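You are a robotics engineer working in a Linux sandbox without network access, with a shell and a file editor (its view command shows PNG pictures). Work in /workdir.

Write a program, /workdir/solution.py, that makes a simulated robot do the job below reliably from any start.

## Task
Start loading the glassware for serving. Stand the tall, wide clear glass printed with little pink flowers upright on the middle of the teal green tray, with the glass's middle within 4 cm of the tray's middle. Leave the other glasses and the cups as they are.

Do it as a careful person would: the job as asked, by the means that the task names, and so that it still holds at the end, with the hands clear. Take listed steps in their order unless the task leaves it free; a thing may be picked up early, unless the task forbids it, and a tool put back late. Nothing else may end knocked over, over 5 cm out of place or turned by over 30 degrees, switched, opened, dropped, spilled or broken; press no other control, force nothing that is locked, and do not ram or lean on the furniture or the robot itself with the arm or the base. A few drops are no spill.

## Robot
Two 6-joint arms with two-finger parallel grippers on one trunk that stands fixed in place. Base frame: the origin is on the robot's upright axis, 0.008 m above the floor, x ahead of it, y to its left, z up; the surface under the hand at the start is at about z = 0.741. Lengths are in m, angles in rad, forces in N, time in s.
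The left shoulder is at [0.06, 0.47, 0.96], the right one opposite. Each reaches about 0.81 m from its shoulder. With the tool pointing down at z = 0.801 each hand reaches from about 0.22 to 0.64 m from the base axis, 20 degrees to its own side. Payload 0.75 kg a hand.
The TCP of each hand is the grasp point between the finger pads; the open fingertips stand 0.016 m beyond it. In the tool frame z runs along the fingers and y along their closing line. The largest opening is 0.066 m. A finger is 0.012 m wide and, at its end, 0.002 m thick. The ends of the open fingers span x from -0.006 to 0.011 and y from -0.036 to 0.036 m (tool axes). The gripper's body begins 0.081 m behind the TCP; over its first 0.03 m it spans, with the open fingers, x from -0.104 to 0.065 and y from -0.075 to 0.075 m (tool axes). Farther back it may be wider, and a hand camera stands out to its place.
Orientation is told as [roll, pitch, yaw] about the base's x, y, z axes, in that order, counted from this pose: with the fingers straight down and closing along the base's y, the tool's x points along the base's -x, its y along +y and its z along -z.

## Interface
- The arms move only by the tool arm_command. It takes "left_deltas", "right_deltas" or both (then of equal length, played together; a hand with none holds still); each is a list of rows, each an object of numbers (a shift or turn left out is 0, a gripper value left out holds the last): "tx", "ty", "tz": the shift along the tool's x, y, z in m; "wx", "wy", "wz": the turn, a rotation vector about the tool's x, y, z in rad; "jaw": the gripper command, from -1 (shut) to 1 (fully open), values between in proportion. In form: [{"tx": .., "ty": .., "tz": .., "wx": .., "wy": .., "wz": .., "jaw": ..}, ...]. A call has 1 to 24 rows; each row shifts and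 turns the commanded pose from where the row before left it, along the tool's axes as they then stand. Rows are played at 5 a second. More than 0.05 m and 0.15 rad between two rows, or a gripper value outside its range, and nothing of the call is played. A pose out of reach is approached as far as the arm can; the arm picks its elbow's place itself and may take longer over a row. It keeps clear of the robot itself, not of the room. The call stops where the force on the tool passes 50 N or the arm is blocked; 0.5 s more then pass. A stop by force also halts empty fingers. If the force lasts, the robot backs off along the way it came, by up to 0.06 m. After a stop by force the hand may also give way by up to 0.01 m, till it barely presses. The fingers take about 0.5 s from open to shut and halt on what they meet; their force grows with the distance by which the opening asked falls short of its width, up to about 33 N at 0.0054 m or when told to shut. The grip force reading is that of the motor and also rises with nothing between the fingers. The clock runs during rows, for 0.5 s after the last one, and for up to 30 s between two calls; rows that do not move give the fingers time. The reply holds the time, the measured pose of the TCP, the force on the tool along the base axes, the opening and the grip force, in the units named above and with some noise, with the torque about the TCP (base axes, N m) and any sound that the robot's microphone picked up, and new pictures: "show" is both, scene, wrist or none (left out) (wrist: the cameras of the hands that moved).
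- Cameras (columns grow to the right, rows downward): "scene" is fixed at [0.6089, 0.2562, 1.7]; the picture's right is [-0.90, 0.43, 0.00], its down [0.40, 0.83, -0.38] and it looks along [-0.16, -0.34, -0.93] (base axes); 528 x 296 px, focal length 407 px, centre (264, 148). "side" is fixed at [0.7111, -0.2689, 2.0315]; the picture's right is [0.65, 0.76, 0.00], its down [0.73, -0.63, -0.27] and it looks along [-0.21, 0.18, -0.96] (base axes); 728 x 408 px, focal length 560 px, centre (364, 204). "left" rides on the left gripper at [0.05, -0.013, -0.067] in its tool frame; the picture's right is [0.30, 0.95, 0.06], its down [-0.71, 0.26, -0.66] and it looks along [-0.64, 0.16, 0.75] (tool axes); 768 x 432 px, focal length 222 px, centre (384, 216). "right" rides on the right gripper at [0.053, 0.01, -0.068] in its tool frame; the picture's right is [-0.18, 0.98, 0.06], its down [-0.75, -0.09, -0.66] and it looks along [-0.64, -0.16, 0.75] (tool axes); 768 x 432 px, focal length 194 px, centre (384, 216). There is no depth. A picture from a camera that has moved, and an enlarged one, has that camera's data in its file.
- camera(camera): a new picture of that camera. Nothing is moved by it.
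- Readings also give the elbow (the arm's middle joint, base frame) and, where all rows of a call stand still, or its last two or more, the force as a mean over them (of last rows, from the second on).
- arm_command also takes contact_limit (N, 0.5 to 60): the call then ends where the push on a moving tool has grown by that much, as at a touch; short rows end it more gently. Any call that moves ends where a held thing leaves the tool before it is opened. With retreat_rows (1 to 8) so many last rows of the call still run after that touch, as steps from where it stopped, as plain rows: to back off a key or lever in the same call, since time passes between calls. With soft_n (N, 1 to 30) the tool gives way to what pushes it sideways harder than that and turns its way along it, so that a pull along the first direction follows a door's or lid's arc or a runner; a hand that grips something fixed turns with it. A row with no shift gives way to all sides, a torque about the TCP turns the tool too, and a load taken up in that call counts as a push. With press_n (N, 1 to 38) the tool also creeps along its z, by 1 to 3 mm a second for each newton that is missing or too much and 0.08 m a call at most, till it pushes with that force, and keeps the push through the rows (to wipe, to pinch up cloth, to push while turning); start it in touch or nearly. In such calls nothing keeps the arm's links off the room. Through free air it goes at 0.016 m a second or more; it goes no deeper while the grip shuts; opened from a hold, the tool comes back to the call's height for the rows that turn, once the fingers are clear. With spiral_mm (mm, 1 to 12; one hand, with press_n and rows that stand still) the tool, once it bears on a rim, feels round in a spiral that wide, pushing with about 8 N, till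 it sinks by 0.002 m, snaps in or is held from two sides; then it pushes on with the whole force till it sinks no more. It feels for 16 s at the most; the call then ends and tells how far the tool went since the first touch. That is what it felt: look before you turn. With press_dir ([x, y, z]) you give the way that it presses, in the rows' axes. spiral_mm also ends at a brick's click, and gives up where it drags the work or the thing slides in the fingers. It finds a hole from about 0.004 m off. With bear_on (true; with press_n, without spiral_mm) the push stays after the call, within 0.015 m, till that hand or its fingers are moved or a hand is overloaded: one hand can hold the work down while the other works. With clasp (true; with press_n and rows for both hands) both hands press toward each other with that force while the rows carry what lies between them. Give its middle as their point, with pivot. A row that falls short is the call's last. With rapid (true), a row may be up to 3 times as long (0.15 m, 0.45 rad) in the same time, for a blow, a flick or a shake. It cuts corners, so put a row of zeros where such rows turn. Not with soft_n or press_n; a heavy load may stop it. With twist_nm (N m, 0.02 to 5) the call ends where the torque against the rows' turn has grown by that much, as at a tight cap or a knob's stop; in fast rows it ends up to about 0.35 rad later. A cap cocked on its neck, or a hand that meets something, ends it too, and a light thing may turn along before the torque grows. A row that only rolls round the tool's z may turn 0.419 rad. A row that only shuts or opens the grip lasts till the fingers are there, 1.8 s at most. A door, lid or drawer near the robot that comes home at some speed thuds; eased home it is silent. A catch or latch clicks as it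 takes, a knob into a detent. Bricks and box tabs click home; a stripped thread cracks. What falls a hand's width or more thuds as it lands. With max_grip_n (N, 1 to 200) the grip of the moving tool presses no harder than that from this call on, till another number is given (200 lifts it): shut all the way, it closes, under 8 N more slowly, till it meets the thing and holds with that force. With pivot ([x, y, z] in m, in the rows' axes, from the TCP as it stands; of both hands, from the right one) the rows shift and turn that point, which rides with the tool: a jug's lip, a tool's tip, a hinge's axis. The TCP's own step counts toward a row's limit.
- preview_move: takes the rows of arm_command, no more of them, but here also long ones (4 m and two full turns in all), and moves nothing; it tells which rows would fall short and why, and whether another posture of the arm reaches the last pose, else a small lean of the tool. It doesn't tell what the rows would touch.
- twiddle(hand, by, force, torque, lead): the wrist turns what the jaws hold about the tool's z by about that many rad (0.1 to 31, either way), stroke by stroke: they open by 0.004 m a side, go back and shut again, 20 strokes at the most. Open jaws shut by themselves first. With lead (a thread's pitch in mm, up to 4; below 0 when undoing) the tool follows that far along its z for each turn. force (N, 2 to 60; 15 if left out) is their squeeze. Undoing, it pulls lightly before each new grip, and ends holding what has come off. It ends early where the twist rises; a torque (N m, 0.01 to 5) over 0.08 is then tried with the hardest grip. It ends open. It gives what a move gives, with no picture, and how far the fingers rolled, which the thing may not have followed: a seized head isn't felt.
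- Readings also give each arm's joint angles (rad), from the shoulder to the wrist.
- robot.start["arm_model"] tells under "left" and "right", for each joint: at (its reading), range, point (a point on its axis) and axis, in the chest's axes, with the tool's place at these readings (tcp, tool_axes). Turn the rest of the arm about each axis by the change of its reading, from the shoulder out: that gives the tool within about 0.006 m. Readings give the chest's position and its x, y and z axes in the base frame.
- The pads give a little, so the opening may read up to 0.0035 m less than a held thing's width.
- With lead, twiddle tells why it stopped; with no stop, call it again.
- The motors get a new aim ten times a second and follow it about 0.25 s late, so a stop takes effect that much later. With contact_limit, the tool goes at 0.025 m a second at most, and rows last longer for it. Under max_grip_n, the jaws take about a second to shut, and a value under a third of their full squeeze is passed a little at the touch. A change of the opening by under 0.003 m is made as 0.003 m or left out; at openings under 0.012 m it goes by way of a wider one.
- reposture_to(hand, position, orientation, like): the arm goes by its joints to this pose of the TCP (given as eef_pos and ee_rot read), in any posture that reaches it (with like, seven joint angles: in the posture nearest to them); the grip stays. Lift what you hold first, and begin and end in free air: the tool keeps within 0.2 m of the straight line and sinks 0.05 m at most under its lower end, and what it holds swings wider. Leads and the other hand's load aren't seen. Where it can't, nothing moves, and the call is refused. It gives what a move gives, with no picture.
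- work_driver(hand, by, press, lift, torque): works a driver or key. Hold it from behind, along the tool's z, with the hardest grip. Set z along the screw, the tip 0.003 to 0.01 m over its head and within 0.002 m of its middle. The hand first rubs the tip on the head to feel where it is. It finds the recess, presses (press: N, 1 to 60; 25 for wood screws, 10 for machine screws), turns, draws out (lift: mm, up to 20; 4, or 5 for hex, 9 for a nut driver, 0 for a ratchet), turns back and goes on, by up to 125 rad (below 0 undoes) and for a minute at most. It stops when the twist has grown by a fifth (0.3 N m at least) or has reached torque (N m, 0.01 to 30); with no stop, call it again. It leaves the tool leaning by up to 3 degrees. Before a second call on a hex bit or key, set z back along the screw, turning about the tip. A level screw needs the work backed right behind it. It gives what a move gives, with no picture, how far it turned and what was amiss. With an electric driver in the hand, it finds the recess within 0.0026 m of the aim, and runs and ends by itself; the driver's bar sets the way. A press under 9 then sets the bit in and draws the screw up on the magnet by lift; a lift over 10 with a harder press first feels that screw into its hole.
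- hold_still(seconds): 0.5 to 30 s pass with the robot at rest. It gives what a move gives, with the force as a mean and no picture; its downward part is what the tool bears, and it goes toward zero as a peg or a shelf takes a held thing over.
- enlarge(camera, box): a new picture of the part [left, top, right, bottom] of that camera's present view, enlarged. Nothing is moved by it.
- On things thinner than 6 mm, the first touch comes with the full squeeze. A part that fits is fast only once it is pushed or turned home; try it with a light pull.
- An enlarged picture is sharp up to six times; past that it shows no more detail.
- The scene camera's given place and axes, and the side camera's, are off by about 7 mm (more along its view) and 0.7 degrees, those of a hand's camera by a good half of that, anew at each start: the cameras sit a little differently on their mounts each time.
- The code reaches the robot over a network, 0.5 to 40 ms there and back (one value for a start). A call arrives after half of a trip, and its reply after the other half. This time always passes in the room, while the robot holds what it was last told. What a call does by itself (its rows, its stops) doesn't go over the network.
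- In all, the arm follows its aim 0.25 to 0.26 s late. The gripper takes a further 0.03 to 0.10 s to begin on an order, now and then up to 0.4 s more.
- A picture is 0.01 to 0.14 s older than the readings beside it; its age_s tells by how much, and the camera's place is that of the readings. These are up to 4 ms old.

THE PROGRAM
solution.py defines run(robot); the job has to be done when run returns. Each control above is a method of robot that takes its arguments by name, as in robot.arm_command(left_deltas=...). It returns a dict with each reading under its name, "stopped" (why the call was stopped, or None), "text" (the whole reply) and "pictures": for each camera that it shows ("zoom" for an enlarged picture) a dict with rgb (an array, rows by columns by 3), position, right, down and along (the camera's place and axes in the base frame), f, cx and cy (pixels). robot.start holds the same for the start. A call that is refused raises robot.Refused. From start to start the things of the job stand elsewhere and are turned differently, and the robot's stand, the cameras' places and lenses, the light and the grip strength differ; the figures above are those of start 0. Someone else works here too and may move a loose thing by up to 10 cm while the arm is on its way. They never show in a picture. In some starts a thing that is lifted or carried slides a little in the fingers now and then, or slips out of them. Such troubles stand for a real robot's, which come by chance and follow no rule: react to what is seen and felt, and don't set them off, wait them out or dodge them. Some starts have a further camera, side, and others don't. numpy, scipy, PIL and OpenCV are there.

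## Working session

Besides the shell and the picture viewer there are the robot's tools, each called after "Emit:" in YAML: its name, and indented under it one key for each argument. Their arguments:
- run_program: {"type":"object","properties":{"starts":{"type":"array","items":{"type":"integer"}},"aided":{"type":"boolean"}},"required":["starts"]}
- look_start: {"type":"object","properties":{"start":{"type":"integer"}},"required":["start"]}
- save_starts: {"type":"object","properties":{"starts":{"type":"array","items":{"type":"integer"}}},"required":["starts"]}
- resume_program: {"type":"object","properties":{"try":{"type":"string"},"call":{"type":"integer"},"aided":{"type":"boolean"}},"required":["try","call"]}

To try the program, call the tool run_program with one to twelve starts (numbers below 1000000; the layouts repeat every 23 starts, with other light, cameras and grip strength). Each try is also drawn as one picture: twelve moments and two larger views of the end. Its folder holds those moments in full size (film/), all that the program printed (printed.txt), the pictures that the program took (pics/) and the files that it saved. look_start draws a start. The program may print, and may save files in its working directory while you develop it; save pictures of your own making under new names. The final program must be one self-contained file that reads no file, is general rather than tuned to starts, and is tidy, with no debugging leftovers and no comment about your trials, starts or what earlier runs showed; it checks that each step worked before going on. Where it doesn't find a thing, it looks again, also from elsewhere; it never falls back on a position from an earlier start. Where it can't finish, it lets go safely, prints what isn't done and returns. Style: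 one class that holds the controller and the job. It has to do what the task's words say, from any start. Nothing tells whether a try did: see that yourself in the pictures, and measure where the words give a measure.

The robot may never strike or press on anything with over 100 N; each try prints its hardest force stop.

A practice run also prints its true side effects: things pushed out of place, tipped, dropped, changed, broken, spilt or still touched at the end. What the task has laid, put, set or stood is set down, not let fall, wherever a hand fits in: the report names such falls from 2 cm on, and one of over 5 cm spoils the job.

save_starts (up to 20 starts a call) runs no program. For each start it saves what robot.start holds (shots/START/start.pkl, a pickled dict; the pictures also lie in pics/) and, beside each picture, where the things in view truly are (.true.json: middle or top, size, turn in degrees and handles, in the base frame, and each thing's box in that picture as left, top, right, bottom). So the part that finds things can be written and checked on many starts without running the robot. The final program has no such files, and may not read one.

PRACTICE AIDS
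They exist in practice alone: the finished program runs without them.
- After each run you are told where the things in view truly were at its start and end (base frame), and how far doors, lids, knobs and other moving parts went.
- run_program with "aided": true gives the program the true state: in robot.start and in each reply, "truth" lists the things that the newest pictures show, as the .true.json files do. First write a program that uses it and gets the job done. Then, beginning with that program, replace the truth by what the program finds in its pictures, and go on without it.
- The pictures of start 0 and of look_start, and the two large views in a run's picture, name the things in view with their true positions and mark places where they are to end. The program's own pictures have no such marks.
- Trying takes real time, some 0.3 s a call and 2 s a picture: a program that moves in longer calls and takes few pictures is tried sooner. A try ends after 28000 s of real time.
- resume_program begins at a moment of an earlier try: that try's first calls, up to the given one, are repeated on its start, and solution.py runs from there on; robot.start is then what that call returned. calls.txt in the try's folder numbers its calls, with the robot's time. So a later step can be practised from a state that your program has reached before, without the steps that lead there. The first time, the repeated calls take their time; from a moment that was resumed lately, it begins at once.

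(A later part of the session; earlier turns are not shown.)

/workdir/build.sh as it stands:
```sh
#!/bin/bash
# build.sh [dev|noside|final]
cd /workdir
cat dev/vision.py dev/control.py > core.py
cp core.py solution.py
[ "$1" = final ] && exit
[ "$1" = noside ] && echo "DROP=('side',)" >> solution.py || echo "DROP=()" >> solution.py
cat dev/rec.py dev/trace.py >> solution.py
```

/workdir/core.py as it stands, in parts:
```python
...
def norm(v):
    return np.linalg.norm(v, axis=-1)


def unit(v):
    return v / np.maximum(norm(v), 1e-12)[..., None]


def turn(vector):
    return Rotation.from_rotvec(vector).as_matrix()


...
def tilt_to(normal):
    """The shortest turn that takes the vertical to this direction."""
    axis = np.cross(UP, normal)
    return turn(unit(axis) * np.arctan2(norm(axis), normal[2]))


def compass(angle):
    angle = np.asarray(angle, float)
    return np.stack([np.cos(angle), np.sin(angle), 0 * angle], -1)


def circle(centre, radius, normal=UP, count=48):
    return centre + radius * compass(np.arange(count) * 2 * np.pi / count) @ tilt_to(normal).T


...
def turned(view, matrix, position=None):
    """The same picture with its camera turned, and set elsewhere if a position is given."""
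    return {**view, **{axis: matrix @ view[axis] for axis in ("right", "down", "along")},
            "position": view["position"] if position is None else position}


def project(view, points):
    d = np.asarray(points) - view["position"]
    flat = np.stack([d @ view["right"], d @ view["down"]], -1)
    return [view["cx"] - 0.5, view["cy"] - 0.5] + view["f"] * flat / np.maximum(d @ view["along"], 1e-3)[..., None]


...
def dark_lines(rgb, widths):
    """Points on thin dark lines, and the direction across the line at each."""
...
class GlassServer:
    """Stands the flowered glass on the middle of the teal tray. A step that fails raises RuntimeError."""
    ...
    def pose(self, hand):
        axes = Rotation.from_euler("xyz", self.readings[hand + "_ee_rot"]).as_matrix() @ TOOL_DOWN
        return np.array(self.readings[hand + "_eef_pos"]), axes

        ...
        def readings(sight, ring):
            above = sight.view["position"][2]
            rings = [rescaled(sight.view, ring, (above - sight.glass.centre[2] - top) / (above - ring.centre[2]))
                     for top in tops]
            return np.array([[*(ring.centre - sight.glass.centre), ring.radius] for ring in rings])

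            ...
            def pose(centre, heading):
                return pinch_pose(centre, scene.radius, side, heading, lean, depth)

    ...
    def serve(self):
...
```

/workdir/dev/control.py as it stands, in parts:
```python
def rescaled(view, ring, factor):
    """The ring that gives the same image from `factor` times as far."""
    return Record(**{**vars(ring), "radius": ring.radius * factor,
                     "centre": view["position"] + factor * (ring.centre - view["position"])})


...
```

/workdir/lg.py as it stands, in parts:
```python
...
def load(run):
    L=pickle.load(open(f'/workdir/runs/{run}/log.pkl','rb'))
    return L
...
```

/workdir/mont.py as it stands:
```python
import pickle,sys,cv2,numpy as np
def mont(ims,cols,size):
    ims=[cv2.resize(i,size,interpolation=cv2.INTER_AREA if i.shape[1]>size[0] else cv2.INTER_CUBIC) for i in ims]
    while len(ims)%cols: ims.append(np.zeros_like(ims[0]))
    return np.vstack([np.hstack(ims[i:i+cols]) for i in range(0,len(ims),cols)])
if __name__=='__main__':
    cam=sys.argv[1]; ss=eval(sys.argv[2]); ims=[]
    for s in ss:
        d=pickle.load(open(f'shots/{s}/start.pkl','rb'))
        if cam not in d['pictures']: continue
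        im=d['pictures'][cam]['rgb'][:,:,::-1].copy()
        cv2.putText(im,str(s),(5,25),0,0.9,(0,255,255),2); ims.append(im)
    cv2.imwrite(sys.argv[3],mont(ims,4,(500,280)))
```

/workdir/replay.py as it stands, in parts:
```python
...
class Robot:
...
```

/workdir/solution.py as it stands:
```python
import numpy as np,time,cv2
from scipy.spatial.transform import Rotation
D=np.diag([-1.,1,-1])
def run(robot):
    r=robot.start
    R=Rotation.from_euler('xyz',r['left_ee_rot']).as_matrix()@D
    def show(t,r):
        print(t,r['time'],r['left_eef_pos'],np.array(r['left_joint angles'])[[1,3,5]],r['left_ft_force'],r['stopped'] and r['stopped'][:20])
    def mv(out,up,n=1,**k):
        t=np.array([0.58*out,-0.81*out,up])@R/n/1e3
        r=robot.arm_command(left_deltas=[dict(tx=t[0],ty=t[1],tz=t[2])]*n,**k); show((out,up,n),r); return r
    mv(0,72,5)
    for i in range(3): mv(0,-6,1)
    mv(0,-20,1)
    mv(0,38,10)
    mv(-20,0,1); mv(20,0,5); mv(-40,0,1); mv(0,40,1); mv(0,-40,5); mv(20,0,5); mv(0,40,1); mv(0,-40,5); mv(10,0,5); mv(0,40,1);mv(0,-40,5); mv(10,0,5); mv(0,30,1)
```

View /workdir/v/a.png

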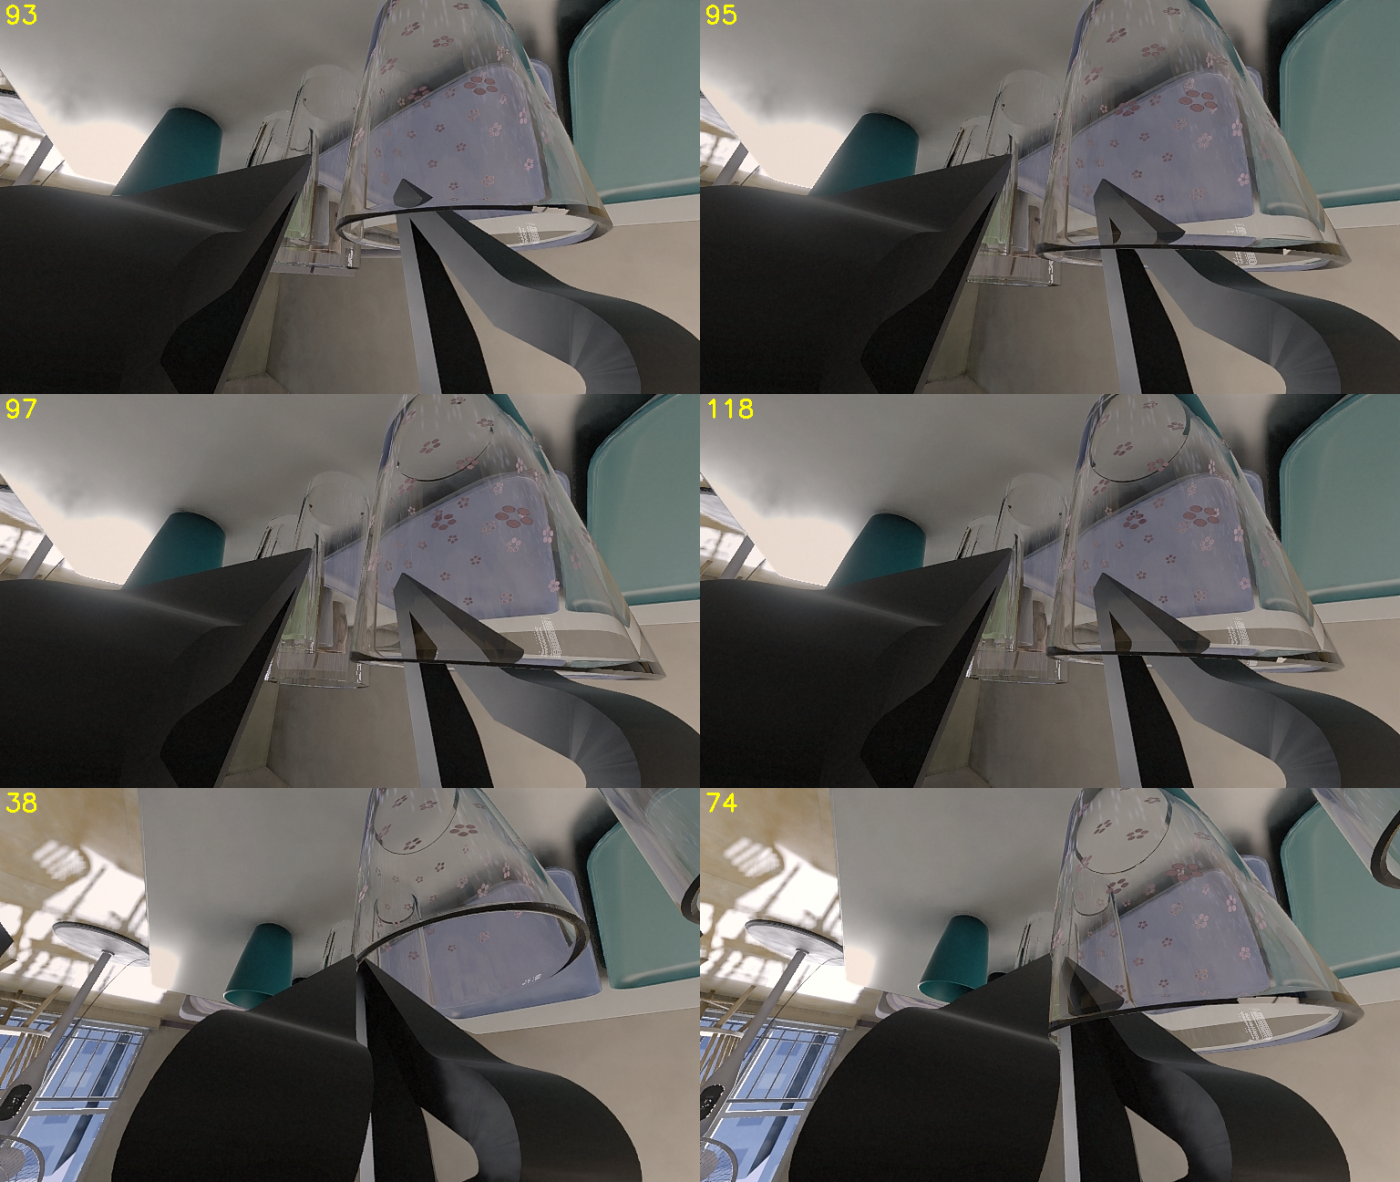

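```bash
cd /workdir && nproc && ./build.sh dev && cp core.py core_old.py && cat > gather.py <<'E'
import sys,os,pickle,numpy as np,replay,core_old as core,io,contextlib
from multiprocessing import Pool
def one(run):
    rb=replay.Robot(run); J=core.GlassServer(rb); out={}
    f=J.rim_in_hand
    def g(view,exp,pinched=False):
        r=f(view,exp,pinched); h=view['name']; p,R=J.pose(h)
        if rb.i not in out:
            t=[x for x in rb.L[rb.i][2].get('truth') or [] if x['name']=='floral glass']
            out[rb.i]=dict(run=run,i=rb.i,view=core.turned(view,R.T,J.eye[h]),exp=vars(exp),pinched=pinched,old=r and vars(r),p=p,R=R,true=t and t[0],op=J.readings[h+'_opening'])
        return r
    J.rim_in_hand=g
    w=J.watch
    def w2(grip): w(grip); out[rb.i]['old']=vars(grip.rim); out[rb.i]['error']=grip.error
    J.watch=w2
    try:
        with contextlib.redirect_stdout(io.StringIO()): J.serve()
    except replay.Stop as e: print(run,'stop',e,len(rb.L))
    except Exception as e: print(run,repr(e))
    return list(out.values())
if __name__=='__main__':
    with Pool(4) as P: D=sum(P.map(one,[os.path.basename(a) for a in sys.argv[1:]],1),[])
    pickle.dump(D,open('v/rims.pkl','wb')); print(len(D))
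E
time OMP_NUM_THREADS=1 python3 gather.py runs/010_* runs/011_*
```

```text
2
010_start2 stop (63, 'camera') 68
010_start5 stop (52, 'camera') 60
274
real	6m6.518s
user	11m42.658s
sys	0m2.315s
```

```bash
cd /workdir && cat > trk.py <<'E'
from core_old import *
def track_rim(view, was, spread):
    """Finds a rim again in a view given in the tool's axes. `spread` is how far it may have shifted along x, y and z
    and turned about x and y, round the point where its wall passes between the fingers."""
    pixels, across = dark_lines(view["rgb"], (1.2, 2.2, 3.5))
    size = view["rgb"].shape[:2]
    cols, rows = np.clip(np.rint(pixels), 0, np.array(size[::-1]) - 1).astype(int).T
    gaps = np.ones((12, *size), np.uint8)
    for layer, along in zip(gaps, compass(np.arange(12) * np.pi / 12)[:, :2]):
        alike = np.abs(across @ along) < 0.33
        layer[rows[alike], cols[alike]] = 0
    gaps = np.array([cv2.distanceTransform(layer, cv2.DIST_L2, 3) for layer in gaps])
    gaps[:, [0, -1]] = gaps[:, :, [0, -1]] = 99
    pivot = was.centre * [1, 0, 1]
    outline = circle(was.centre, was.radius, was.normal, 60) - pivot

    def moved(guesses, points):
        turns = turn(np.c_[guesses[:, 3:], np.zeros(len(guesses))])
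        return pivot + guesses[:, None, :3] + points @ turns.transpose(0, 2, 1)

    def cover(guesses, within):
        points = moved(guesses, outline)
        image = project(view, points)
        along = np.roll(image, -1, 1) - np.roll(image, 1, 1)
        layer = np.rint(np.arctan2(along[..., 1], along[..., 0]) * 12 / np.pi).astype(int) % 12
        col, row = np.clip(np.rint(image), 0, np.array(size[::-1]) - 1).astype(int).transpose(2, 0, 1)
        allowed = 1.0 + within * view["f"] / np.maximum((points - view["position"]) @ view["along"], 0.03)
        middle, top = moved(guesses, was.centre - pivot + [0 * was.normal, was.normal]).transpose(1, 0, 2)
        height = np.abs(((view["position"] - middle) * (top - middle)).sum(1))
        return np.exp(-(gaps[layer, row, col] / allowed) ** 2).mean(1) * np.minimum(0.5 + height / 0.012, 1)

    dice = np.random.default_rng(0)
    fine = np.minimum([1, 1, 1, 14, 20], np.array(spread) / 0.003)
    guesses = dice.normal(size=(20000, 5)) * spread
    for within in (0.002, 0.0014, 0.001, 0.0007, 0.0005, 0.0005):
        covers = cover(guesses, within)
        order = np.argsort(0.006 * norm(guesses / spread) ** 2 - covers)
        best, share = guesses[order[:1]], covers[order[0]]
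        guesses = guesses[order[:60]].repeat(50, 0) + dice.normal(size=(3000, 5)) * fine * within * 0.7
    centre, top = moved(best, was.centre - pivot + [0 * was.normal, was.normal])[0]
    return Record(centre=centre, normal=top - centre, radius=was.radius, cover=share)
FREE=(0.004,0.004,0.004,0.03,0.03); HELD=(0.008,0.002,0.013,0.03,0.2)
if __name__=='__main__':
    import pickle,time
    np.set_printoptions(precision=0,suppress=True,linewidth=200)
    D=pickle.load(open('v/rims.pkl','rb')); t=time.time(); out=[]
    for k,d in enumerate(D):
        e=Record(**d['exp']); r=track_rim(d['view'],e,HELD if d['pinched'] else FREE); o=d['old']; out.append(vars(r))
        dc=(r.centre-o['centre'])*1e3 if o else np.full(3,99); dn=np.degrees(norm(r.normal-o['normal'])) if o else 99
        if norm(dc)>2.5 or dn>3 or r.cover<0.5: print(k,d['run'],d['i'],int(d['pinched']),'new-exp',(r.centre-e.centre)*1e3,'%.0f'%np.degrees(norm(r.normal-e.normal)),'new-old',dc,'%.0f'%dn,'cov %.2f %.2f'%(r.cover,o['cover'] if o else 0),'tilt',d['true'] and d['true']['tilt'])
    print((time.time()-t)/len(D)); pickle.dump(out,open('v/rims_new.pkl','wb'))
    for p in (0,1): print(np.percentile([100*r['cover'] for r,d in zip(out,D) if d['pinched']==p],[0,2,10,50,90]))
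E
OMP_NUM_THREADS=1 python3 trk.py
```

```text
38 010_start2 45 1 new-exp [0. 1. 4.] 4 new-old [1. 1. 3.] 4 cov 0.55 0.55 tilt 1
40 010_start2 49 1 new-exp [ 1.  0. -1.] 4 new-old [-1.  1. -2.] 4 cov 0.59 0.58 tilt 6
45 010_start4 27 1 new-exp [-2.  0.  0.] 1 new-old [-3. -0.  1.] 5 cov 0.63 0.70 tilt 0
47 010_start4 32 1 new-exp [-0.  0. -0.] 1 new-old [1. 1. 2.] 6 cov 0.60 0.68 tilt 1
58 010_start5 30 1 new-exp [2. 2. 4.] 6 new-old [-1.  2.  2.] 2 cov 0.59 0.70 tilt 5
61 010_start5 36 1 new-exp [-3.  1.  2.] 3 new-old [-3.  1.  3.] 2 cov 0.64 0.70 tilt 3
62 010_start5 38 1 new-exp [-3. -1.  0.] 2 new-old [-3. -0.  2.] 1 cov 0.66 0.68 tilt 5
63 010_start8 15 0 new-exp [ 2. -2.  1.] 0 new-old [99 99 99] 99 cov 0.20 0.00 tilt 0
68 010_start8 39 1 new-exp [-3. -1. -2.] 3 new-old [-1. -1. -2.] 4 cov 0.64 0.63 tilt 3
69 010_start8 42 1 new-exp [-1. -1. -2.] 4 new-old [-1. -0. -2.] 4 cov 0.63 0.62 tilt 3
83 011_start11 30 1 new-exp [-1.  3. -1.] 4 new-old [-1.  3. -3.] 6 cov 0.60 0.67 tilt 1
84 011_start11 32 1 new-exp [-0.  1. -2.] 4 new-old [-1.  0. -4.] 6 cov 0.64 0.65 tilt 1
91 011_start13 24 1 new-exp [-1.  1.  1.] 4 new-old [1. 1. 1.] 5 cov 0.66 0.72 tilt 1
96 011_start13 35 1 new-exp [-0. -0.  0.] 3 new-old [-1. -1. -0.] 5 cov 0.68 0.75 tilt 2
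99 011_start14 18 0 new-exp [ -1.   7. -11.] 1 new-old [99 99 99] 99 cov 0.29 0.00 tilt 0
113 011_start14 66 1 new-exp [-1. -0. -0.] 2 new-old [-1.  0. -2.] 4 cov 0.59 0.58 tilt 5
125 011_start15 40 1 new-exp [ 0. -0.  4.] 6 new-old [1. 1. 1.] 5 cov 0.73 0.80 tilt 2
133 011_start16 30 1 new-exp [1. 1. 3.] 4 new-old [1. 1. 3.] 4 cov 0.57 0.63 tilt 2
136 011_start16 36 1 new-exp [-1. -2. -1.] 2 new-old [-1. -1. -2.] 3 cov 0.55 0.53 tilt 3
138 011_start18 12 0 new-exp [ 3. -1. -4.] 4 new-old [ 17.  12. -34.] 15 cov 0.25 0.37 tilt 0
141 011_start18 29 0 new-exp [-1.  0. -0.] 3 new-old [-1.  1.  0.] 4 cov 0.66 0.72 tilt 0
143 011_start18 33 1 new-exp [-2.  0.  5.] 2 new-old [-2.  1.  1.] 1 cov 0.63 0.67 tilt 1
144 011_start18 36 1 new-exp [-2.  1.  1.] 1 new-old [-3.  1.  1.] 2 cov 0.62 0.63 tilt 1
145 011_start18 38 1 new-exp [ 6.  2. 22.] 12 new-old [ 2.  2. 10.] 11 cov 0.52 0.50 tilt 3
149 011_start18 65 0 new-exp [-1.  0.  0.] 2 new-old [-1. -0. -0.] 3 cov 0.70 0.70 tilt 0
150 011_start18 67 1 new-exp [2. 1. 3.] 3 new-old [2. 1. 3.] 4 cov 0.67 0.60 tilt 0
151 011_start18 70 1 new-exp [2. 2. 2.] 3 new-old [1. 1. 2.] 3 cov 0.59 0.65 tilt 0
153 011_start18 74 1 new-exp [ 2.  0. -1.] 0 new-old [-2.  1. -4.] 6 cov 0.60 0.55 tilt 1
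156 011_start18 93 0 new-exp [2. 2. 3.] 4 new-old [-3.  2.  3.] 1 cov 0.66 0.68 tilt 0
157 011_start18 95 0 new-exp [-3. -4. -3.] 1 new-old [-4.  2. -2.] 4 cov 0.69 0.55 tilt 0
158 011_start18 97 0 new-exp [-5. -4.  3.] 1 new-old [ 19.   7. -16.] 4 cov 0.71 0.65 tilt 0
161 011_start18 114 0 new-exp [1. 2. 4.] 3 new-old [-2.  2.  2.] 1 cov 0.67 0.65 tilt 0
162 011_start18 116 0 new-exp [-2. -4. -4.] 1 new-old [-7.  5.  1.] 4 cov 0.69 0.53 tilt 0
163 011_start18 118 0 new-exp [-1. -6.  2.] 2 new-old [-3.  8.  5.] 2 cov 0.63 0.63 tilt 1
166 011_start18 135 0 new-exp [-0. -3. -3.] 3 new-old [-4. -3. -2.] 6 cov 0.67 0.67 tilt 0
167 011_start18 137 0 new-exp [-3. -5. -2.] 1 new-old [-3.  6. -1.] 3 cov 0.67 0.62 tilt 0
168 011_start18 139 0 new-exp [-0.  1.  4.] 2 new-old [ 5. 19. -0.] 0 cov 0.63 0.67 tilt 0
172 011_start19 21 0 new-exp [-1. -1.  0.] 1 new-old [-1. -2.  2.] 2 cov 0.65 0.62 tilt 0
173 011_start19 23 1 new-exp [-3. -0. -2.] 4 new-old [-2.  1. -2.] 4 cov 0.60 0.58 tilt 2
174 011_start19 26 1 new-exp [-2.  1. -2.] 4 new-old [-2.  1. -2.] 5 cov 0.62 0.53 tilt 2
181 011_start19 56 1 new-exp [ 1.  2. -0.] 1 new-old [-1.  2. -5.] 5 cov 0.67 0.60 tilt 1
184 011_start19 62 1 new-exp [-3.  1.  2.] 1 new-old [-5.  2.  2.] 5 cov 0.62 0.60 tilt 1
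186 011_start19 66 1 new-exp [3. 1. 0.] 3 new-old [1. 1. 2.] 3 cov 0.72 0.68 tilt 4
187 011_start19 70 1 new-exp [0. 0. 2.] 3 new-old [-1.  0.  2.] 4 cov 0.72 0.63 tilt 4
202 011_start21 19 0 new-exp [-0.  0.  3.] 4 new-old [0. 1. 2.] 5 cov 0.68 0.73 tilt 0
216 011_start21 92 1 new-exp [ 2.  1. -0.] 6 new-old [1. 1. 2.] 6 cov 0.62 0.68 tilt 0
229 011_start21 165 1 new-exp [-6.  3.  0.] 2 new-old [-1. -1. -2.] 4 cov 0.63 0.70 tilt 3
230 011_start21 168 1 new-exp [ 1.  0. -1.] 2 new-old [ 1.  2. -3.] 3 cov 0.61 0.68 tilt 3
242 011_start22 23 1 new-exp [  2.   5. -19.] 13 new-old [  1.   3. -18.] 11 cov 0.60 0.57 tilt 0
243 011_start22 26 1 new-exp [  1.   1. -16.] 13 new-old [  0.   0. -15.] 13 cov 0.57 0.60 tilt 0
244 011_start22 28 1 new-exp [ -1.   0. -13.] 16 new-old [ -1.   0. -13.] 16 cov 0.55 0.60 tilt 1
245 011_start22 30 1 new-exp [ -1.   1. -12.] 16 new-old [ -1.   1. -12.] 16 cov 0.53 0.62 tilt 0
246 011_start22 32 1 new-exp [1. 1. 0.] 3 new-old [ 1.  1. -0.] 3 cov 0.58 0.57 tilt 1
247 011_start22 34 1 new-exp [1. 1. 1.] 2 new-old [ 0.  3. -4.] 5 cov 0.59 0.53 tilt 2
248 011_start22 36 1 new-exp [-2. -3.  2.] 4 new-old [-1. -3.  3.] 2 cov 0.56 0.58 tilt 2
249 011_start22 40 1 new-exp [-2. -3.  4.] 3 new-old [-1. -3.  3.] 3 cov 0.58 0.58 tilt 2
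259 011_start26 41 1 new-exp [0. 0. 2.] 5 new-old [0. 0. 4.] 8 cov 0.65 0.67 tilt 3
268 011_start27 29 1 new-exp [-1.  0.  2.] 1 new-old [1. 1. 2.] 3 cov 0.67 0.83 tilt 2
269 011_start27 31 1 new-exp [1. 1. 1.] 4 new-old [1. 1. 1.] 4 cov 0.69 0.78 tilt 1
272 011_start27 39 1 new-exp [ 0.  1. -0.] 2 new-old [1. 0. 1.] 5 cov 0.69 0.82 tilt 2
273 011_start27 41 1 new-exp [1. 1. 1.] 5 new-old [1. 1. 0.] 4 cov 0.73 0.78 tilt 2
0.25994687184800197
[20. 42. 64. 71. 78.]
[52. 53. 56. 62. 69.]
```

```bash
cd /workdir && cat > trv.py <<'E'
import pickle,sys
from core_old import *
from mont import mont
D=pickle.load(open('v/rims.pkl','rb')); N=pickle.load(open('v/rims_new.pkl','rb')); ims=[]
for k in eval(sys.argv[1]):
    d=D[k]; im=(255*(d['view']['rgb'][:,:,::-1]/255.)**0.7).astype(np.uint8).copy()
    if len(sys.argv)>2:
        for p in dark_lines(d['view']['rgb'],(1.2,2.2,3.5))[0]: im[min(431,int(round(p[1]))),min(767,int(round(p[0])))]=(255,128,0)
    for r,c in ((d['old'],(0,0,255)),(N[k],(0,255,0))):
        if r:
            for p in project(d['view'],circle(r['centre'],r['radius'],r['normal'],60)): cv2.circle(im,tuple(np.clip(p,-999,999).round().astype(int).tolist()),1,c,-1)
    im=im[:350,146:].copy(); cv2.putText(im,str(k),(5,25),0,0.9,(0,255,255),2); ims.append(im)
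cv2.imwrite('v/a.png',mont(ims,2,(700,394)))
E
python3 trv.py "[242,244,145,83,259,158]" 1
```

```text
(no output)
```

View /workdir/v/a.png

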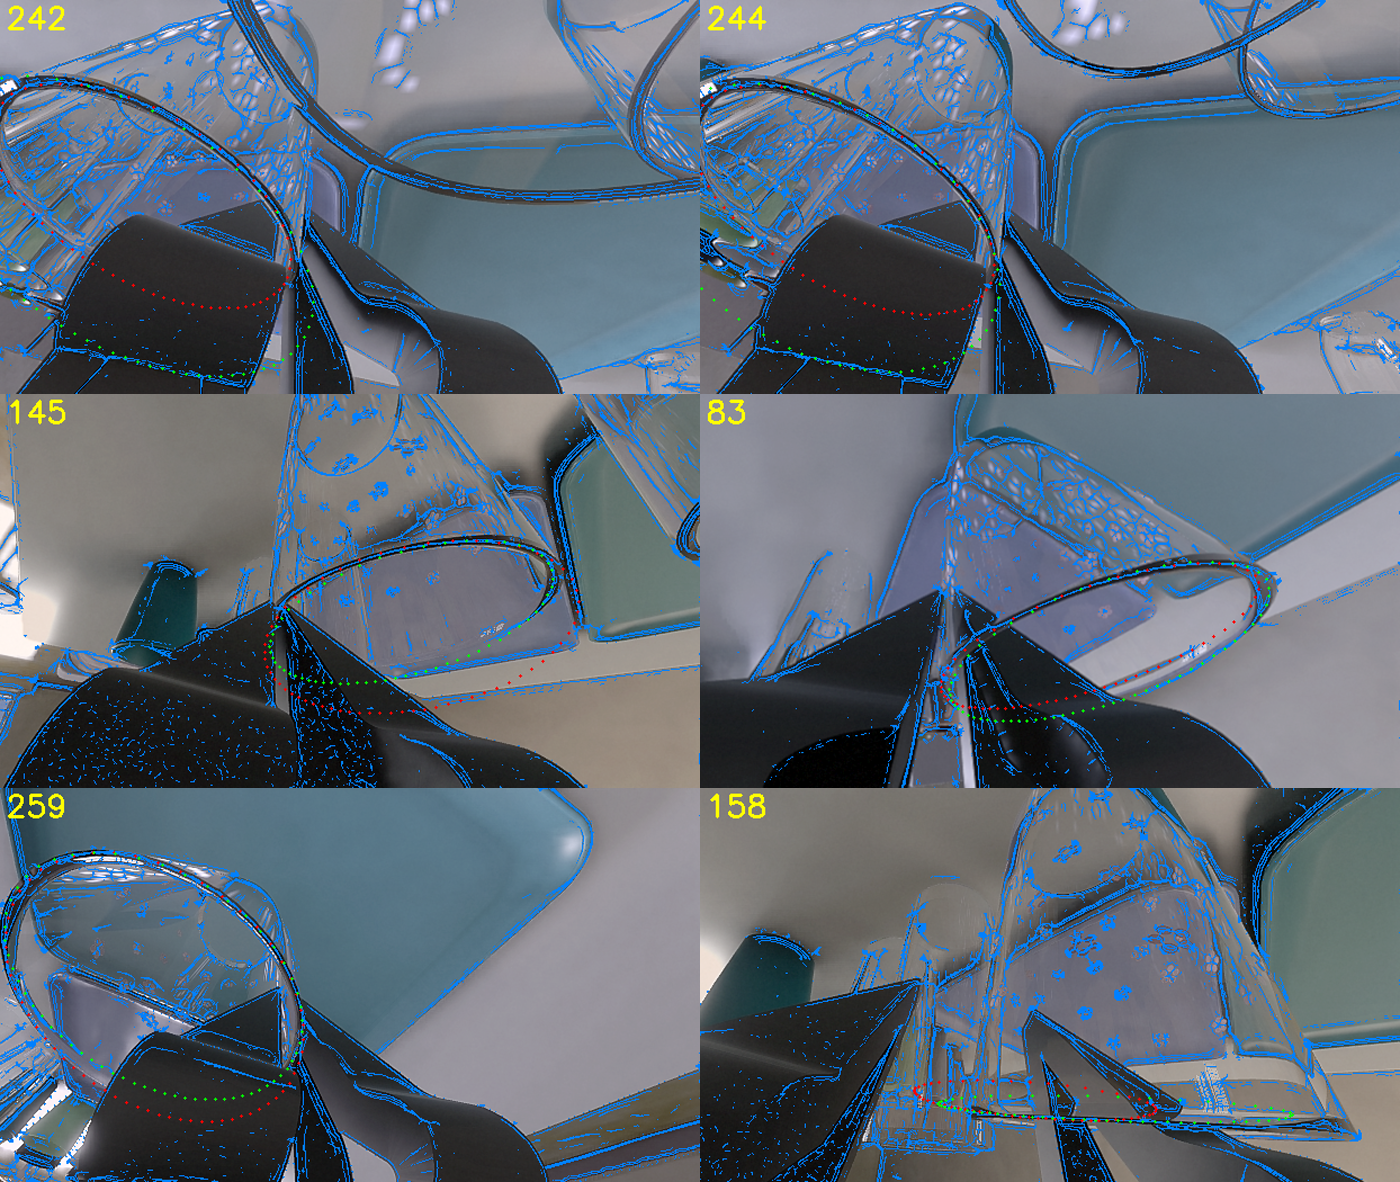

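```bash
cd /workdir && cat > trk.py <<'E'
from core_old import *
def glass_strokes(radius, eyes):
    """A glass's lines as seen from each of these eyes: points and their directions, in the axes of its rim."""
    height = GLASS_HEIGHT * radius
    round_rim, round_foot = (compass(np.arange(count) * 2 * np.pi / count) for count in (48, 16))
    rings = np.vstack([radius * round_rim, FOOT_R * radius * round_foot - FOOT_H * height * UP])
    aside = np.arccos(np.minimum((radius + TAPER * eyes[:, 2]) / norm(eyes[:, :2]), 1))
    edges = compass(np.arctan2(eyes[:, 1:2], eyes[:, :1]) + aside[:, None] * np.repeat([-1, 1], 12))
    down = -UP - TAPER * edges
    sides = radius * edges + np.tile(np.linspace(0.1, 0.95, 12), 2)[:, None] * height * down
    spread = np.ones((len(eyes), 1, 1))
    return (np.hstack([spread * rings, sides]), np.hstack([spread * np.cross(UP, unit(rings * [1, 1, 0])), down]))
FOOT_R,FOOT_H=0.72,0.93
def line_gaps(rgb, count=12):
    """For each of `count` directions, how far each pixel is from a dark line that runs that way."""
    pixels, across = dark_lines(rgb, (1.2, 2.2, 3.5))
    cols, rows = np.clip(np.rint(pixels), 0, np.array(rgb.shape[1::-1]) - 1).astype(int).T
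    layers = np.ones((count, *rgb.shape[:2]), np.uint8)
    for layer, along in zip(layers, compass(np.arange(count) * np.pi / count)[:, :2]):
        alike = np.abs(across @ along) < 0.28
        layer[rows[alike], cols[alike]] = 0
    gaps = np.array([cv2.distanceTransform(layer, cv2.DIST_L2, 3) for layer in layers])
    gaps[:, [0, -1]] = gaps[:, :, [0, -1]] = 99
    return gaps

def track_rim(view, was, spread):
    gaps = line_gaps(view["rgb"])
    pivot = was.centre * [1, 0, 1]

    def moved(guesses):
        turns = turn(np.c_[guesses[:, 3:], np.zeros(len(guesses))])
        return pivot + guesses[:, :3] + turns @ (was.centre - pivot), turns @ tilt_to(was.normal)

    def cover(guesses, within):
        centres, axes = moved(guesses)
        strokes = glass_strokes(was.radius, ((view["position"] - centres)[:, None] @ axes)[:, 0])
        points, ways = (part @ axes.transpose(0, 2, 1) for part in strokes)
        points += centres[:, None]
        image = project(view, points)
        along = project(view, points + 0.001 * ways) - image
        layer = np.rint(np.arctan2(along[..., 1], along[..., 0]) * len(gaps) / np.pi).astype(int) % len(gaps)
        col, row = np.clip(np.rint(image), 0, np.array(gaps.shape[:0:-1]) - 1).astype(int).transpose(2, 0, 1)
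        allowed = 1.0 + within * view["f"] / np.clip((points - view["position"]) @ view["along"], 0.03, 0.09)
        shown = (points[..., 0] > 0) | (points[..., 2] > 0.02) | (np.abs(points[..., 1]) > 0.04)
        return (shown * np.exp(-(gaps[layer, row, col] / allowed) ** 2)).mean(1)

    dice = np.random.default_rng(0)
    guesses = dice.normal(size=(12000, 5)) * spread * dice.uniform(0.3, 1.4, (12000, 1))
    for within in (0.002, 0.0014, 0.001, 0.0007, 0.0005, 0.0005):
        covers = cover(guesses, within)
        order = np.argsort(0.006 * norm(guesses / spread) ** 2 - covers)
        best, share = guesses[order[:1]], covers[order[0]]
        guesses = guesses[order[:50]].repeat(40, 0) + dice.normal(size=(2000, 5)) * [1, 0.7, 1, 9, 12] * within * 0.7
    (centre,), (axes,) = moved(best)
    return Record(centre=centre, normal=axes[:, 2], radius=was.radius, cover=share)
FREE=(0.004,0.004,0.004,0.03,0.03); HELD=(0.008,0.002,0.013,0.03,0.2)
if __name__=='__main__':
    import pickle,time
    np.set_printoptions(precision=0,suppress=True,linewidth=200)
    D=pickle.load(open('v/rims.pkl','rb')); t=time.time(); out=[]
    for k,d in enumerate(D):
        e=Record(**(out[-1] if d['pinched'] else d['exp'])); r=track_rim(d['view'],e,HELD if d['pinched'] else FREE); o=d['old']; out.append(vars(r))
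        dc=(r.centre-o['centre'])*1e3 if o else np.full(3,99); dn=np.degrees(norm(r.normal-o['normal'])) if o else 99
        tl=lambda n:'%.0f'%np.degrees(np.arccos((d['error'].T@d['R']@n)[2])) if 'error' in d else ''
        if norm(dc)>3.5 or dn>4 or r.cover<0.42: print(k,d['run'][4:],d['i'],int(d['pinched']),'new-exp',(r.centre-e.centre)*1e3,'%.0f'%np.degrees(norm(r.normal-e.normal)),'new-old',dc,'%.0f'%dn,'cov %.2f'%r.cover,'tilt',d['true'] and d['true']['tilt'],tl(r.normal),o and tl(o['normal']))
    print((time.time()-t)/len(D)); pickle.dump(out,open('v/rims_new.pkl','wb'))
    for p in (0,1): print(np.percentile([100*r['cover'] for r,d in zip(out,D) if d['pinched']==p],[0,2,10,50,90]))
E
OMP_NUM_THREADS=1 python3 trk.py; cat > trv.py <<'E'
import pickle,sys
from trk import *
from mont import mont
D=pickle.load(open('v/rims.pkl','rb')); N=pickle.load(open('v/rims_new.pkl','rb')); ims=[]
for k in eval(sys.argv[1]):
    d=D[k]; im=(255*(d['view']['rgb'][:,:,::-1]/255.)**0.7).astype(np.uint8).copy(); r=N[k]
    A=tilt_to(r['normal']); P=glass_strokes(r['radius'],((d['view']['position']-r['centre'])@A)[None])[0][0]@A.T+r['centre']
    for p in project(d['view'],P): cv2.circle(im,tuple(np.clip(p,-999,999).round().astype(int).tolist()),1,(0,255,0),-1)
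    im=im[:350,146:].copy(); cv2.putText(im,str(k),(5,25),0,0.9,(0,255,255),2); ims.append(im)
cv2.imwrite('v/a.png',mont(ims,2,(700,394)))
E
python3 trv.py "[242,239,145,83,259,157]"
```

```text
4 start1 25 1 new-exp [-3.  1.  2.] 3 new-old [-2.  1.  4.] 5 cov 0.49 tilt 0 4 1
6 start1 30 1 new-exp [ 2.  1. 17.] 4 new-old [-1.  2.  4.] 3 cov 0.50 tilt 2 1 3
33 start2 34 0 new-exp [ 0. -1. -0.] 2 new-old [-0. -1.  0.] 1 cov 0.41 tilt 0  
37 start2 43 1 new-exp [-0. -1.  0.] 1 new-old [-1. -1. -1.] 2 cov 0.41 tilt 2 2 2
40 start2 49 1 new-exp [1. 0. 0.] 2 new-old [-1.  0. -2.] 4 cov 0.52 tilt 6 5 2
45 start4 27 1 new-exp [-2.  0. -0.] 2 new-old [-2. -0. -0.] 6 cov 0.57 tilt 0 3 4
46 start4 30 1 new-exp [-0. -0.  0.] 1 new-old [-1. -1. -3.] 5 cov 0.57 tilt 0 3 3
54 start5 21 0 new-exp [-2.  4.  2.] 1 new-old [-2.  3.  3.] 2 cov 0.51 tilt 0  
55 start5 23 0 new-exp [-1.  2.  1.] 1 new-old [-2.  3.  2.] 2 cov 0.51 tilt 0  
56 start5 25 1 new-exp [ 2. -1.  0.] 2 new-old [-2.  4.  3.] 1 cov 0.48 tilt 0 1 1
57 start5 28 1 new-exp [ 0.  0. -1.] 2 new-old [-2.  4.  2.] 2 cov 0.46 tilt 0 1 1
58 start5 30 1 new-exp [ 3. -2.  3.] 5 new-old [-2.  3.  3.] 2 cov 0.51 tilt 5 5 7
59 start5 32 1 new-exp [ 1.  2. -0.] 2 new-old [-1.  5.  3.] 1 cov 0.54 tilt 5 6 6
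60 start5 34 1 new-exp [2. 0. 5.] 1 new-old [-1.  5.  2.] 3 cov 0.52 tilt 4 3 5
61 start5 36 1 new-exp [-1.  2.  1.] 2 new-old [-2.  6.  3.] 4 cov 0.48 tilt 3 3 3
62 start5 38 1 new-exp [-1.  1.  2.] 1 new-old [-3.  8.  6.] 4 cov 0.49 tilt 5 6 5
63 start8 15 0 new-exp [ 3.  0. -2.] 2 new-old [99 99 99] 99 cov 0.19 tilt 0  None
69 start8 42 1 new-exp [ 0. -1. -3.] 2 new-old [-1. -2. -3.] 5 cov 0.53 tilt 3 2 4
83 start11 30 1 new-exp [ 1. -0. -1.] 1 new-old [-1.  1. -1.] 5 cov 0.45 tilt 1 1 5
84 start11 32 1 new-exp [ 0. -1. -1.] 1 new-old [-1.  0. -4.] 6 cov 0.51 tilt 1 2 5
85 start11 34 1 new-exp [-1.  1.  4.] 1 new-old [-2.  1.  3.] 2 cov 0.51 tilt 7 8 6
91 start13 24 1 new-exp [  1.   1. -19.] 20 new-old [  2.   2. -20.] 21 cov 0.56 tilt 1 21 0
92 start13 27 1 new-exp [ 0.  1. -0.] 1 new-old [  2.   2. -20.] 25 cov 0.53 tilt 1 23 3
93 start13 29 1 new-exp [ 2. -0. -7.] 1 new-old [  4.   2. -27.] 25 cov 0.53 tilt 2 22 3
94 start13 31 1 new-exp [-3. -1. 10.] 2 new-old [  1.   2. -17.] 25 cov 0.54 tilt 0 23 2
95 start13 33 1 new-exp [ 2.  0. -7.] 3 new-old [  2.   2. -24.] 28 cov 0.53 tilt 2 26 2
96 start13 35 1 new-exp [-2.  1.  7.] 3 new-old [ -0.   3. -18.] 27 cov 0.51 tilt 2 23 4
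97 start13 39 1 new-exp [ 1.  0. -2.] 1 new-old [  1.   3. -21.] 27 cov 0.51 tilt 3 24 3
99 start14 18 0 new-exp [ 6. -2. -6.] 1 new-old [99 99 99] 99 cov 0.24 tilt 0  None
124 start15 36 1 new-exp [-1. -4.  6.] 1 new-old [-1. -2.  7.] 8 cov 0.50 tilt 2 5 3
125 start15 40 1 new-exp [ 0. -1.  1.] 0 new-old [-0. -1.  6.] 6 cov 0.49 tilt 2 6 1
132 start16 28 1 new-exp [-0. -0.  0.] 1 new-old [-1.  1.  0.] 3 cov 0.40 tilt 2 2 2
133 start16 30 1 new-exp [1. 0. 0.] 0 new-old [-1.  1.  1.] 3 cov 0.37 tilt 2 2 2
134 start16 32 1 new-exp [-0.  0. -0.] 1 new-old [-1.  2.  1.] 1 cov 0.41 tilt 2 1 2
135 start16 34 1 new-exp [-1.  1.  0.] 1 new-old [-1.  2.  1.] 1 cov 0.38 tilt 2 1 1
136 start16 36 1 new-exp [-0. -1.  4.] 2 new-old [-2.  2.  5.] 2 cov 0.39 tilt 3 2 2
137 start16 40 1 new-exp [-0.  2.  1.] 0 new-old [-2.  3.  5.] 2 cov 0.38 tilt 2 2 3
138 start18 12 0 new-exp [-3. -7.  1.] 2 new-old [ 10.   6. -29.] 13 cov 0.25 tilt 0  
141 start18 29 0 new-exp [-3.  1.  5.] 1 new-old [-4.  2.  5.] 1 cov 0.48 tilt 0  
143 start18 33 1 new-exp [ 0. -1. -1.] 1 new-old [-2.  2. -3.] 6 cov 0.49 tilt 1 2 4
144 start18 36 1 new-exp [-0.  0.  0.] 0 new-old [-3.  2. -3.] 7 cov 0.48 tilt 1 2 5
145 start18 38 1 new-exp [11. -1. 30.] 2 new-old [ 4.  2. 15.] 15 cov 0.49 tilt 3 1 14
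153 start18 74 1 new-exp [-0.  1. -0.] 0 new-old [-2.  1. -4.] 7 cov 0.46 tilt 1 2 6
156 start18 93 0 new-exp [-2.  0.  0.] 2 new-old [-6.  1. -0.] 7 cov 0.45 tilt 0  
157 start18 95 0 new-exp [-4. -1. -0.] 4 new-old [-6.  5.  1.] 6 cov 0.44 tilt 0  
158 start18 97 0 new-exp [-5.  8.  4.] 1 new-old [ 19.  19. -14.] 4 cov 0.57 tilt 0  
161 start18 114 0 new-exp [-1.  0. -0.] 1 new-old [-4.  1. -2.] 6 cov 0.45 tilt 0  
162 start18 116 0 new-exp [-4.  1. -1.] 1 new-old [-9. 10.  4.] 4 cov 0.42 tilt 0  
163 start18 118 0 new-exp [-6. 11.  7.] 0 new-old [-9. 25. 11.] 1 cov 0.51 tilt 1  
166 start18 135 0 new-exp [-1.  1. -1.] 2 new-old [-5.  1.  0.] 6 cov 0.47 tilt 0  
167 start18 137 0 new-exp [-6.  1.  1.] 2 new-old [-6. 11.  2.] 4 cov 0.42 tilt 0  
168 start18 139 0 new-exp [-3. 11.  8.] 1 new-old [ 3. 29.  4.] 3 cov 0.48 tilt 0  
173 start19 23 1 new-exp [-2.  0. -4.] 2 new-old [-2.  0. -3.] 3 cov 0.47 tilt 2 3 2
174 start19 26 1 new-exp [-0. -0.  1.] 1 new-old [-3. -0. -2.] 5 cov 0.50 tilt 2 4 2
177 start19 47 0 new-exp [-0. -1.  2.] 1 new-old [-1. -3.  4.] 2 cov 0.48 tilt 0  
178 start19 49 0 new-exp [-3. -0.  2.] 2 new-old [-3. -1.  2.] 2 cov 0.46 tilt 0  
181 start19 56 1 new-exp [1. 1. 2.] 4 new-old [-1.  0. -3.] 4 cov 0.51 tilt 1 2 5
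183 start19 60 1 new-exp [-3.  1.  1.] 4 new-old [-5.  1.  2.] 4 cov 0.48 tilt 1 3 1
184 start19 62 1 new-exp [ 0. -0. -1.] 0 new-old [-7.  2.  1.] 7 cov 0.48 tilt 1 2 5
186 start19 66 1 new-exp [ 3. -1.  1.] 4 new-old [1. 0. 1.] 5 cov 0.56 tilt 4 6 3
187 start19 70 1 new-exp [-0.  0. -0.] 0 new-old [-0.  0.  1.] 6 cov 0.57 tilt 4 6 5
190 start20 20 0 new-exp [-2.  2.  3.] 2 new-old [-2.  3.  3.] 3 cov 0.49 tilt 0  
194 start20 29 1 new-exp [ 0. -1. -1.] 0 new-old [ 0. -2. -3.] 2 cov 0.53 tilt 1 2 3
195 start20 31 1 new-exp [-0. -0. -0.] 1 new-old [-0. -2. -3.] 3 cov 0.52 tilt 1 1 4
196 start20 33 1 new-exp [ 0. -0. -0.] 0 new-old [-1. -3. -6.] 6 cov 0.44 tilt 0 2 5
197 start20 35 1 new-exp [-1.  2.  2.] 2 new-old [-1. -1. -4.] 6 cov 0.48 tilt 2 3 3
198 start20 37 1 new-exp [ 0.  0. -0.] 1 new-old [-1. -1. -5.] 6 cov 0.47 tilt 3 3 3
199 start20 41 1 new-exp [-0. -0. -0.] 1 new-old [-1. -1. -4.] 5 cov 0.45 tilt 3 4 2
224 start21 134 1 new-exp [ 1.  1. -2.] 1 new-old [-0.  1. -4.] 5 cov 0.52 tilt 2 2 4
230 start21 168 1 new-exp [-0. -0. -0.] 0 new-old [-0.  1. -4.] 4 cov 0.55 tilt 3 3 5
242 start22 23 1 new-exp [1. 2. 4.] 2 new-old [0. 0. 5.] 4 cov 0.53 tilt 0 1 3
243 start22 26 1 new-exp [ 1. -0. -2.] 1 new-old [ 1. -1.  5.] 5 cov 0.53 tilt 0 2 3
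246 start22 32 1 new-exp [ 1.  0. -1.] 3 new-old [1. 1. 0.] 4 cov 0.54 tilt 1 2 2
247 start22 34 1 new-exp [-1. -1.  1.] 6 new-old [-0.  2. -5.] 5 cov 0.50 tilt 2 4 4
255 start26 33 1 new-exp [ 0. -0.  1.] 1 new-old [-0. -2.  4.] 4 cov 0.50 tilt 1 2 2
256 start26 35 1 new-exp [-1. -1.  2.] 8 new-old [-1. -3.  6.] 10 cov 0.56 tilt 1 9 2
257 start26 37 1 new-exp [ 1.  1. -0.] 1 new-old [ 0. -3.  6.] 10 cov 0.57 tilt 2 8 2
259 start26 41 1 new-exp [-0. -0. -0.] 2 new-old [-1. -0.  3.] 4 cov 0.59 tilt 3 2 3
272 start27 39 1 new-exp [-0. -0.  1.] 0 new-old [2. 0. 0.] 4 cov 0.57 tilt 2 1 4
0.33269716962410584
[19. 32. 46. 56. 70.]
[37. 39. 46. 51. 56.]
```

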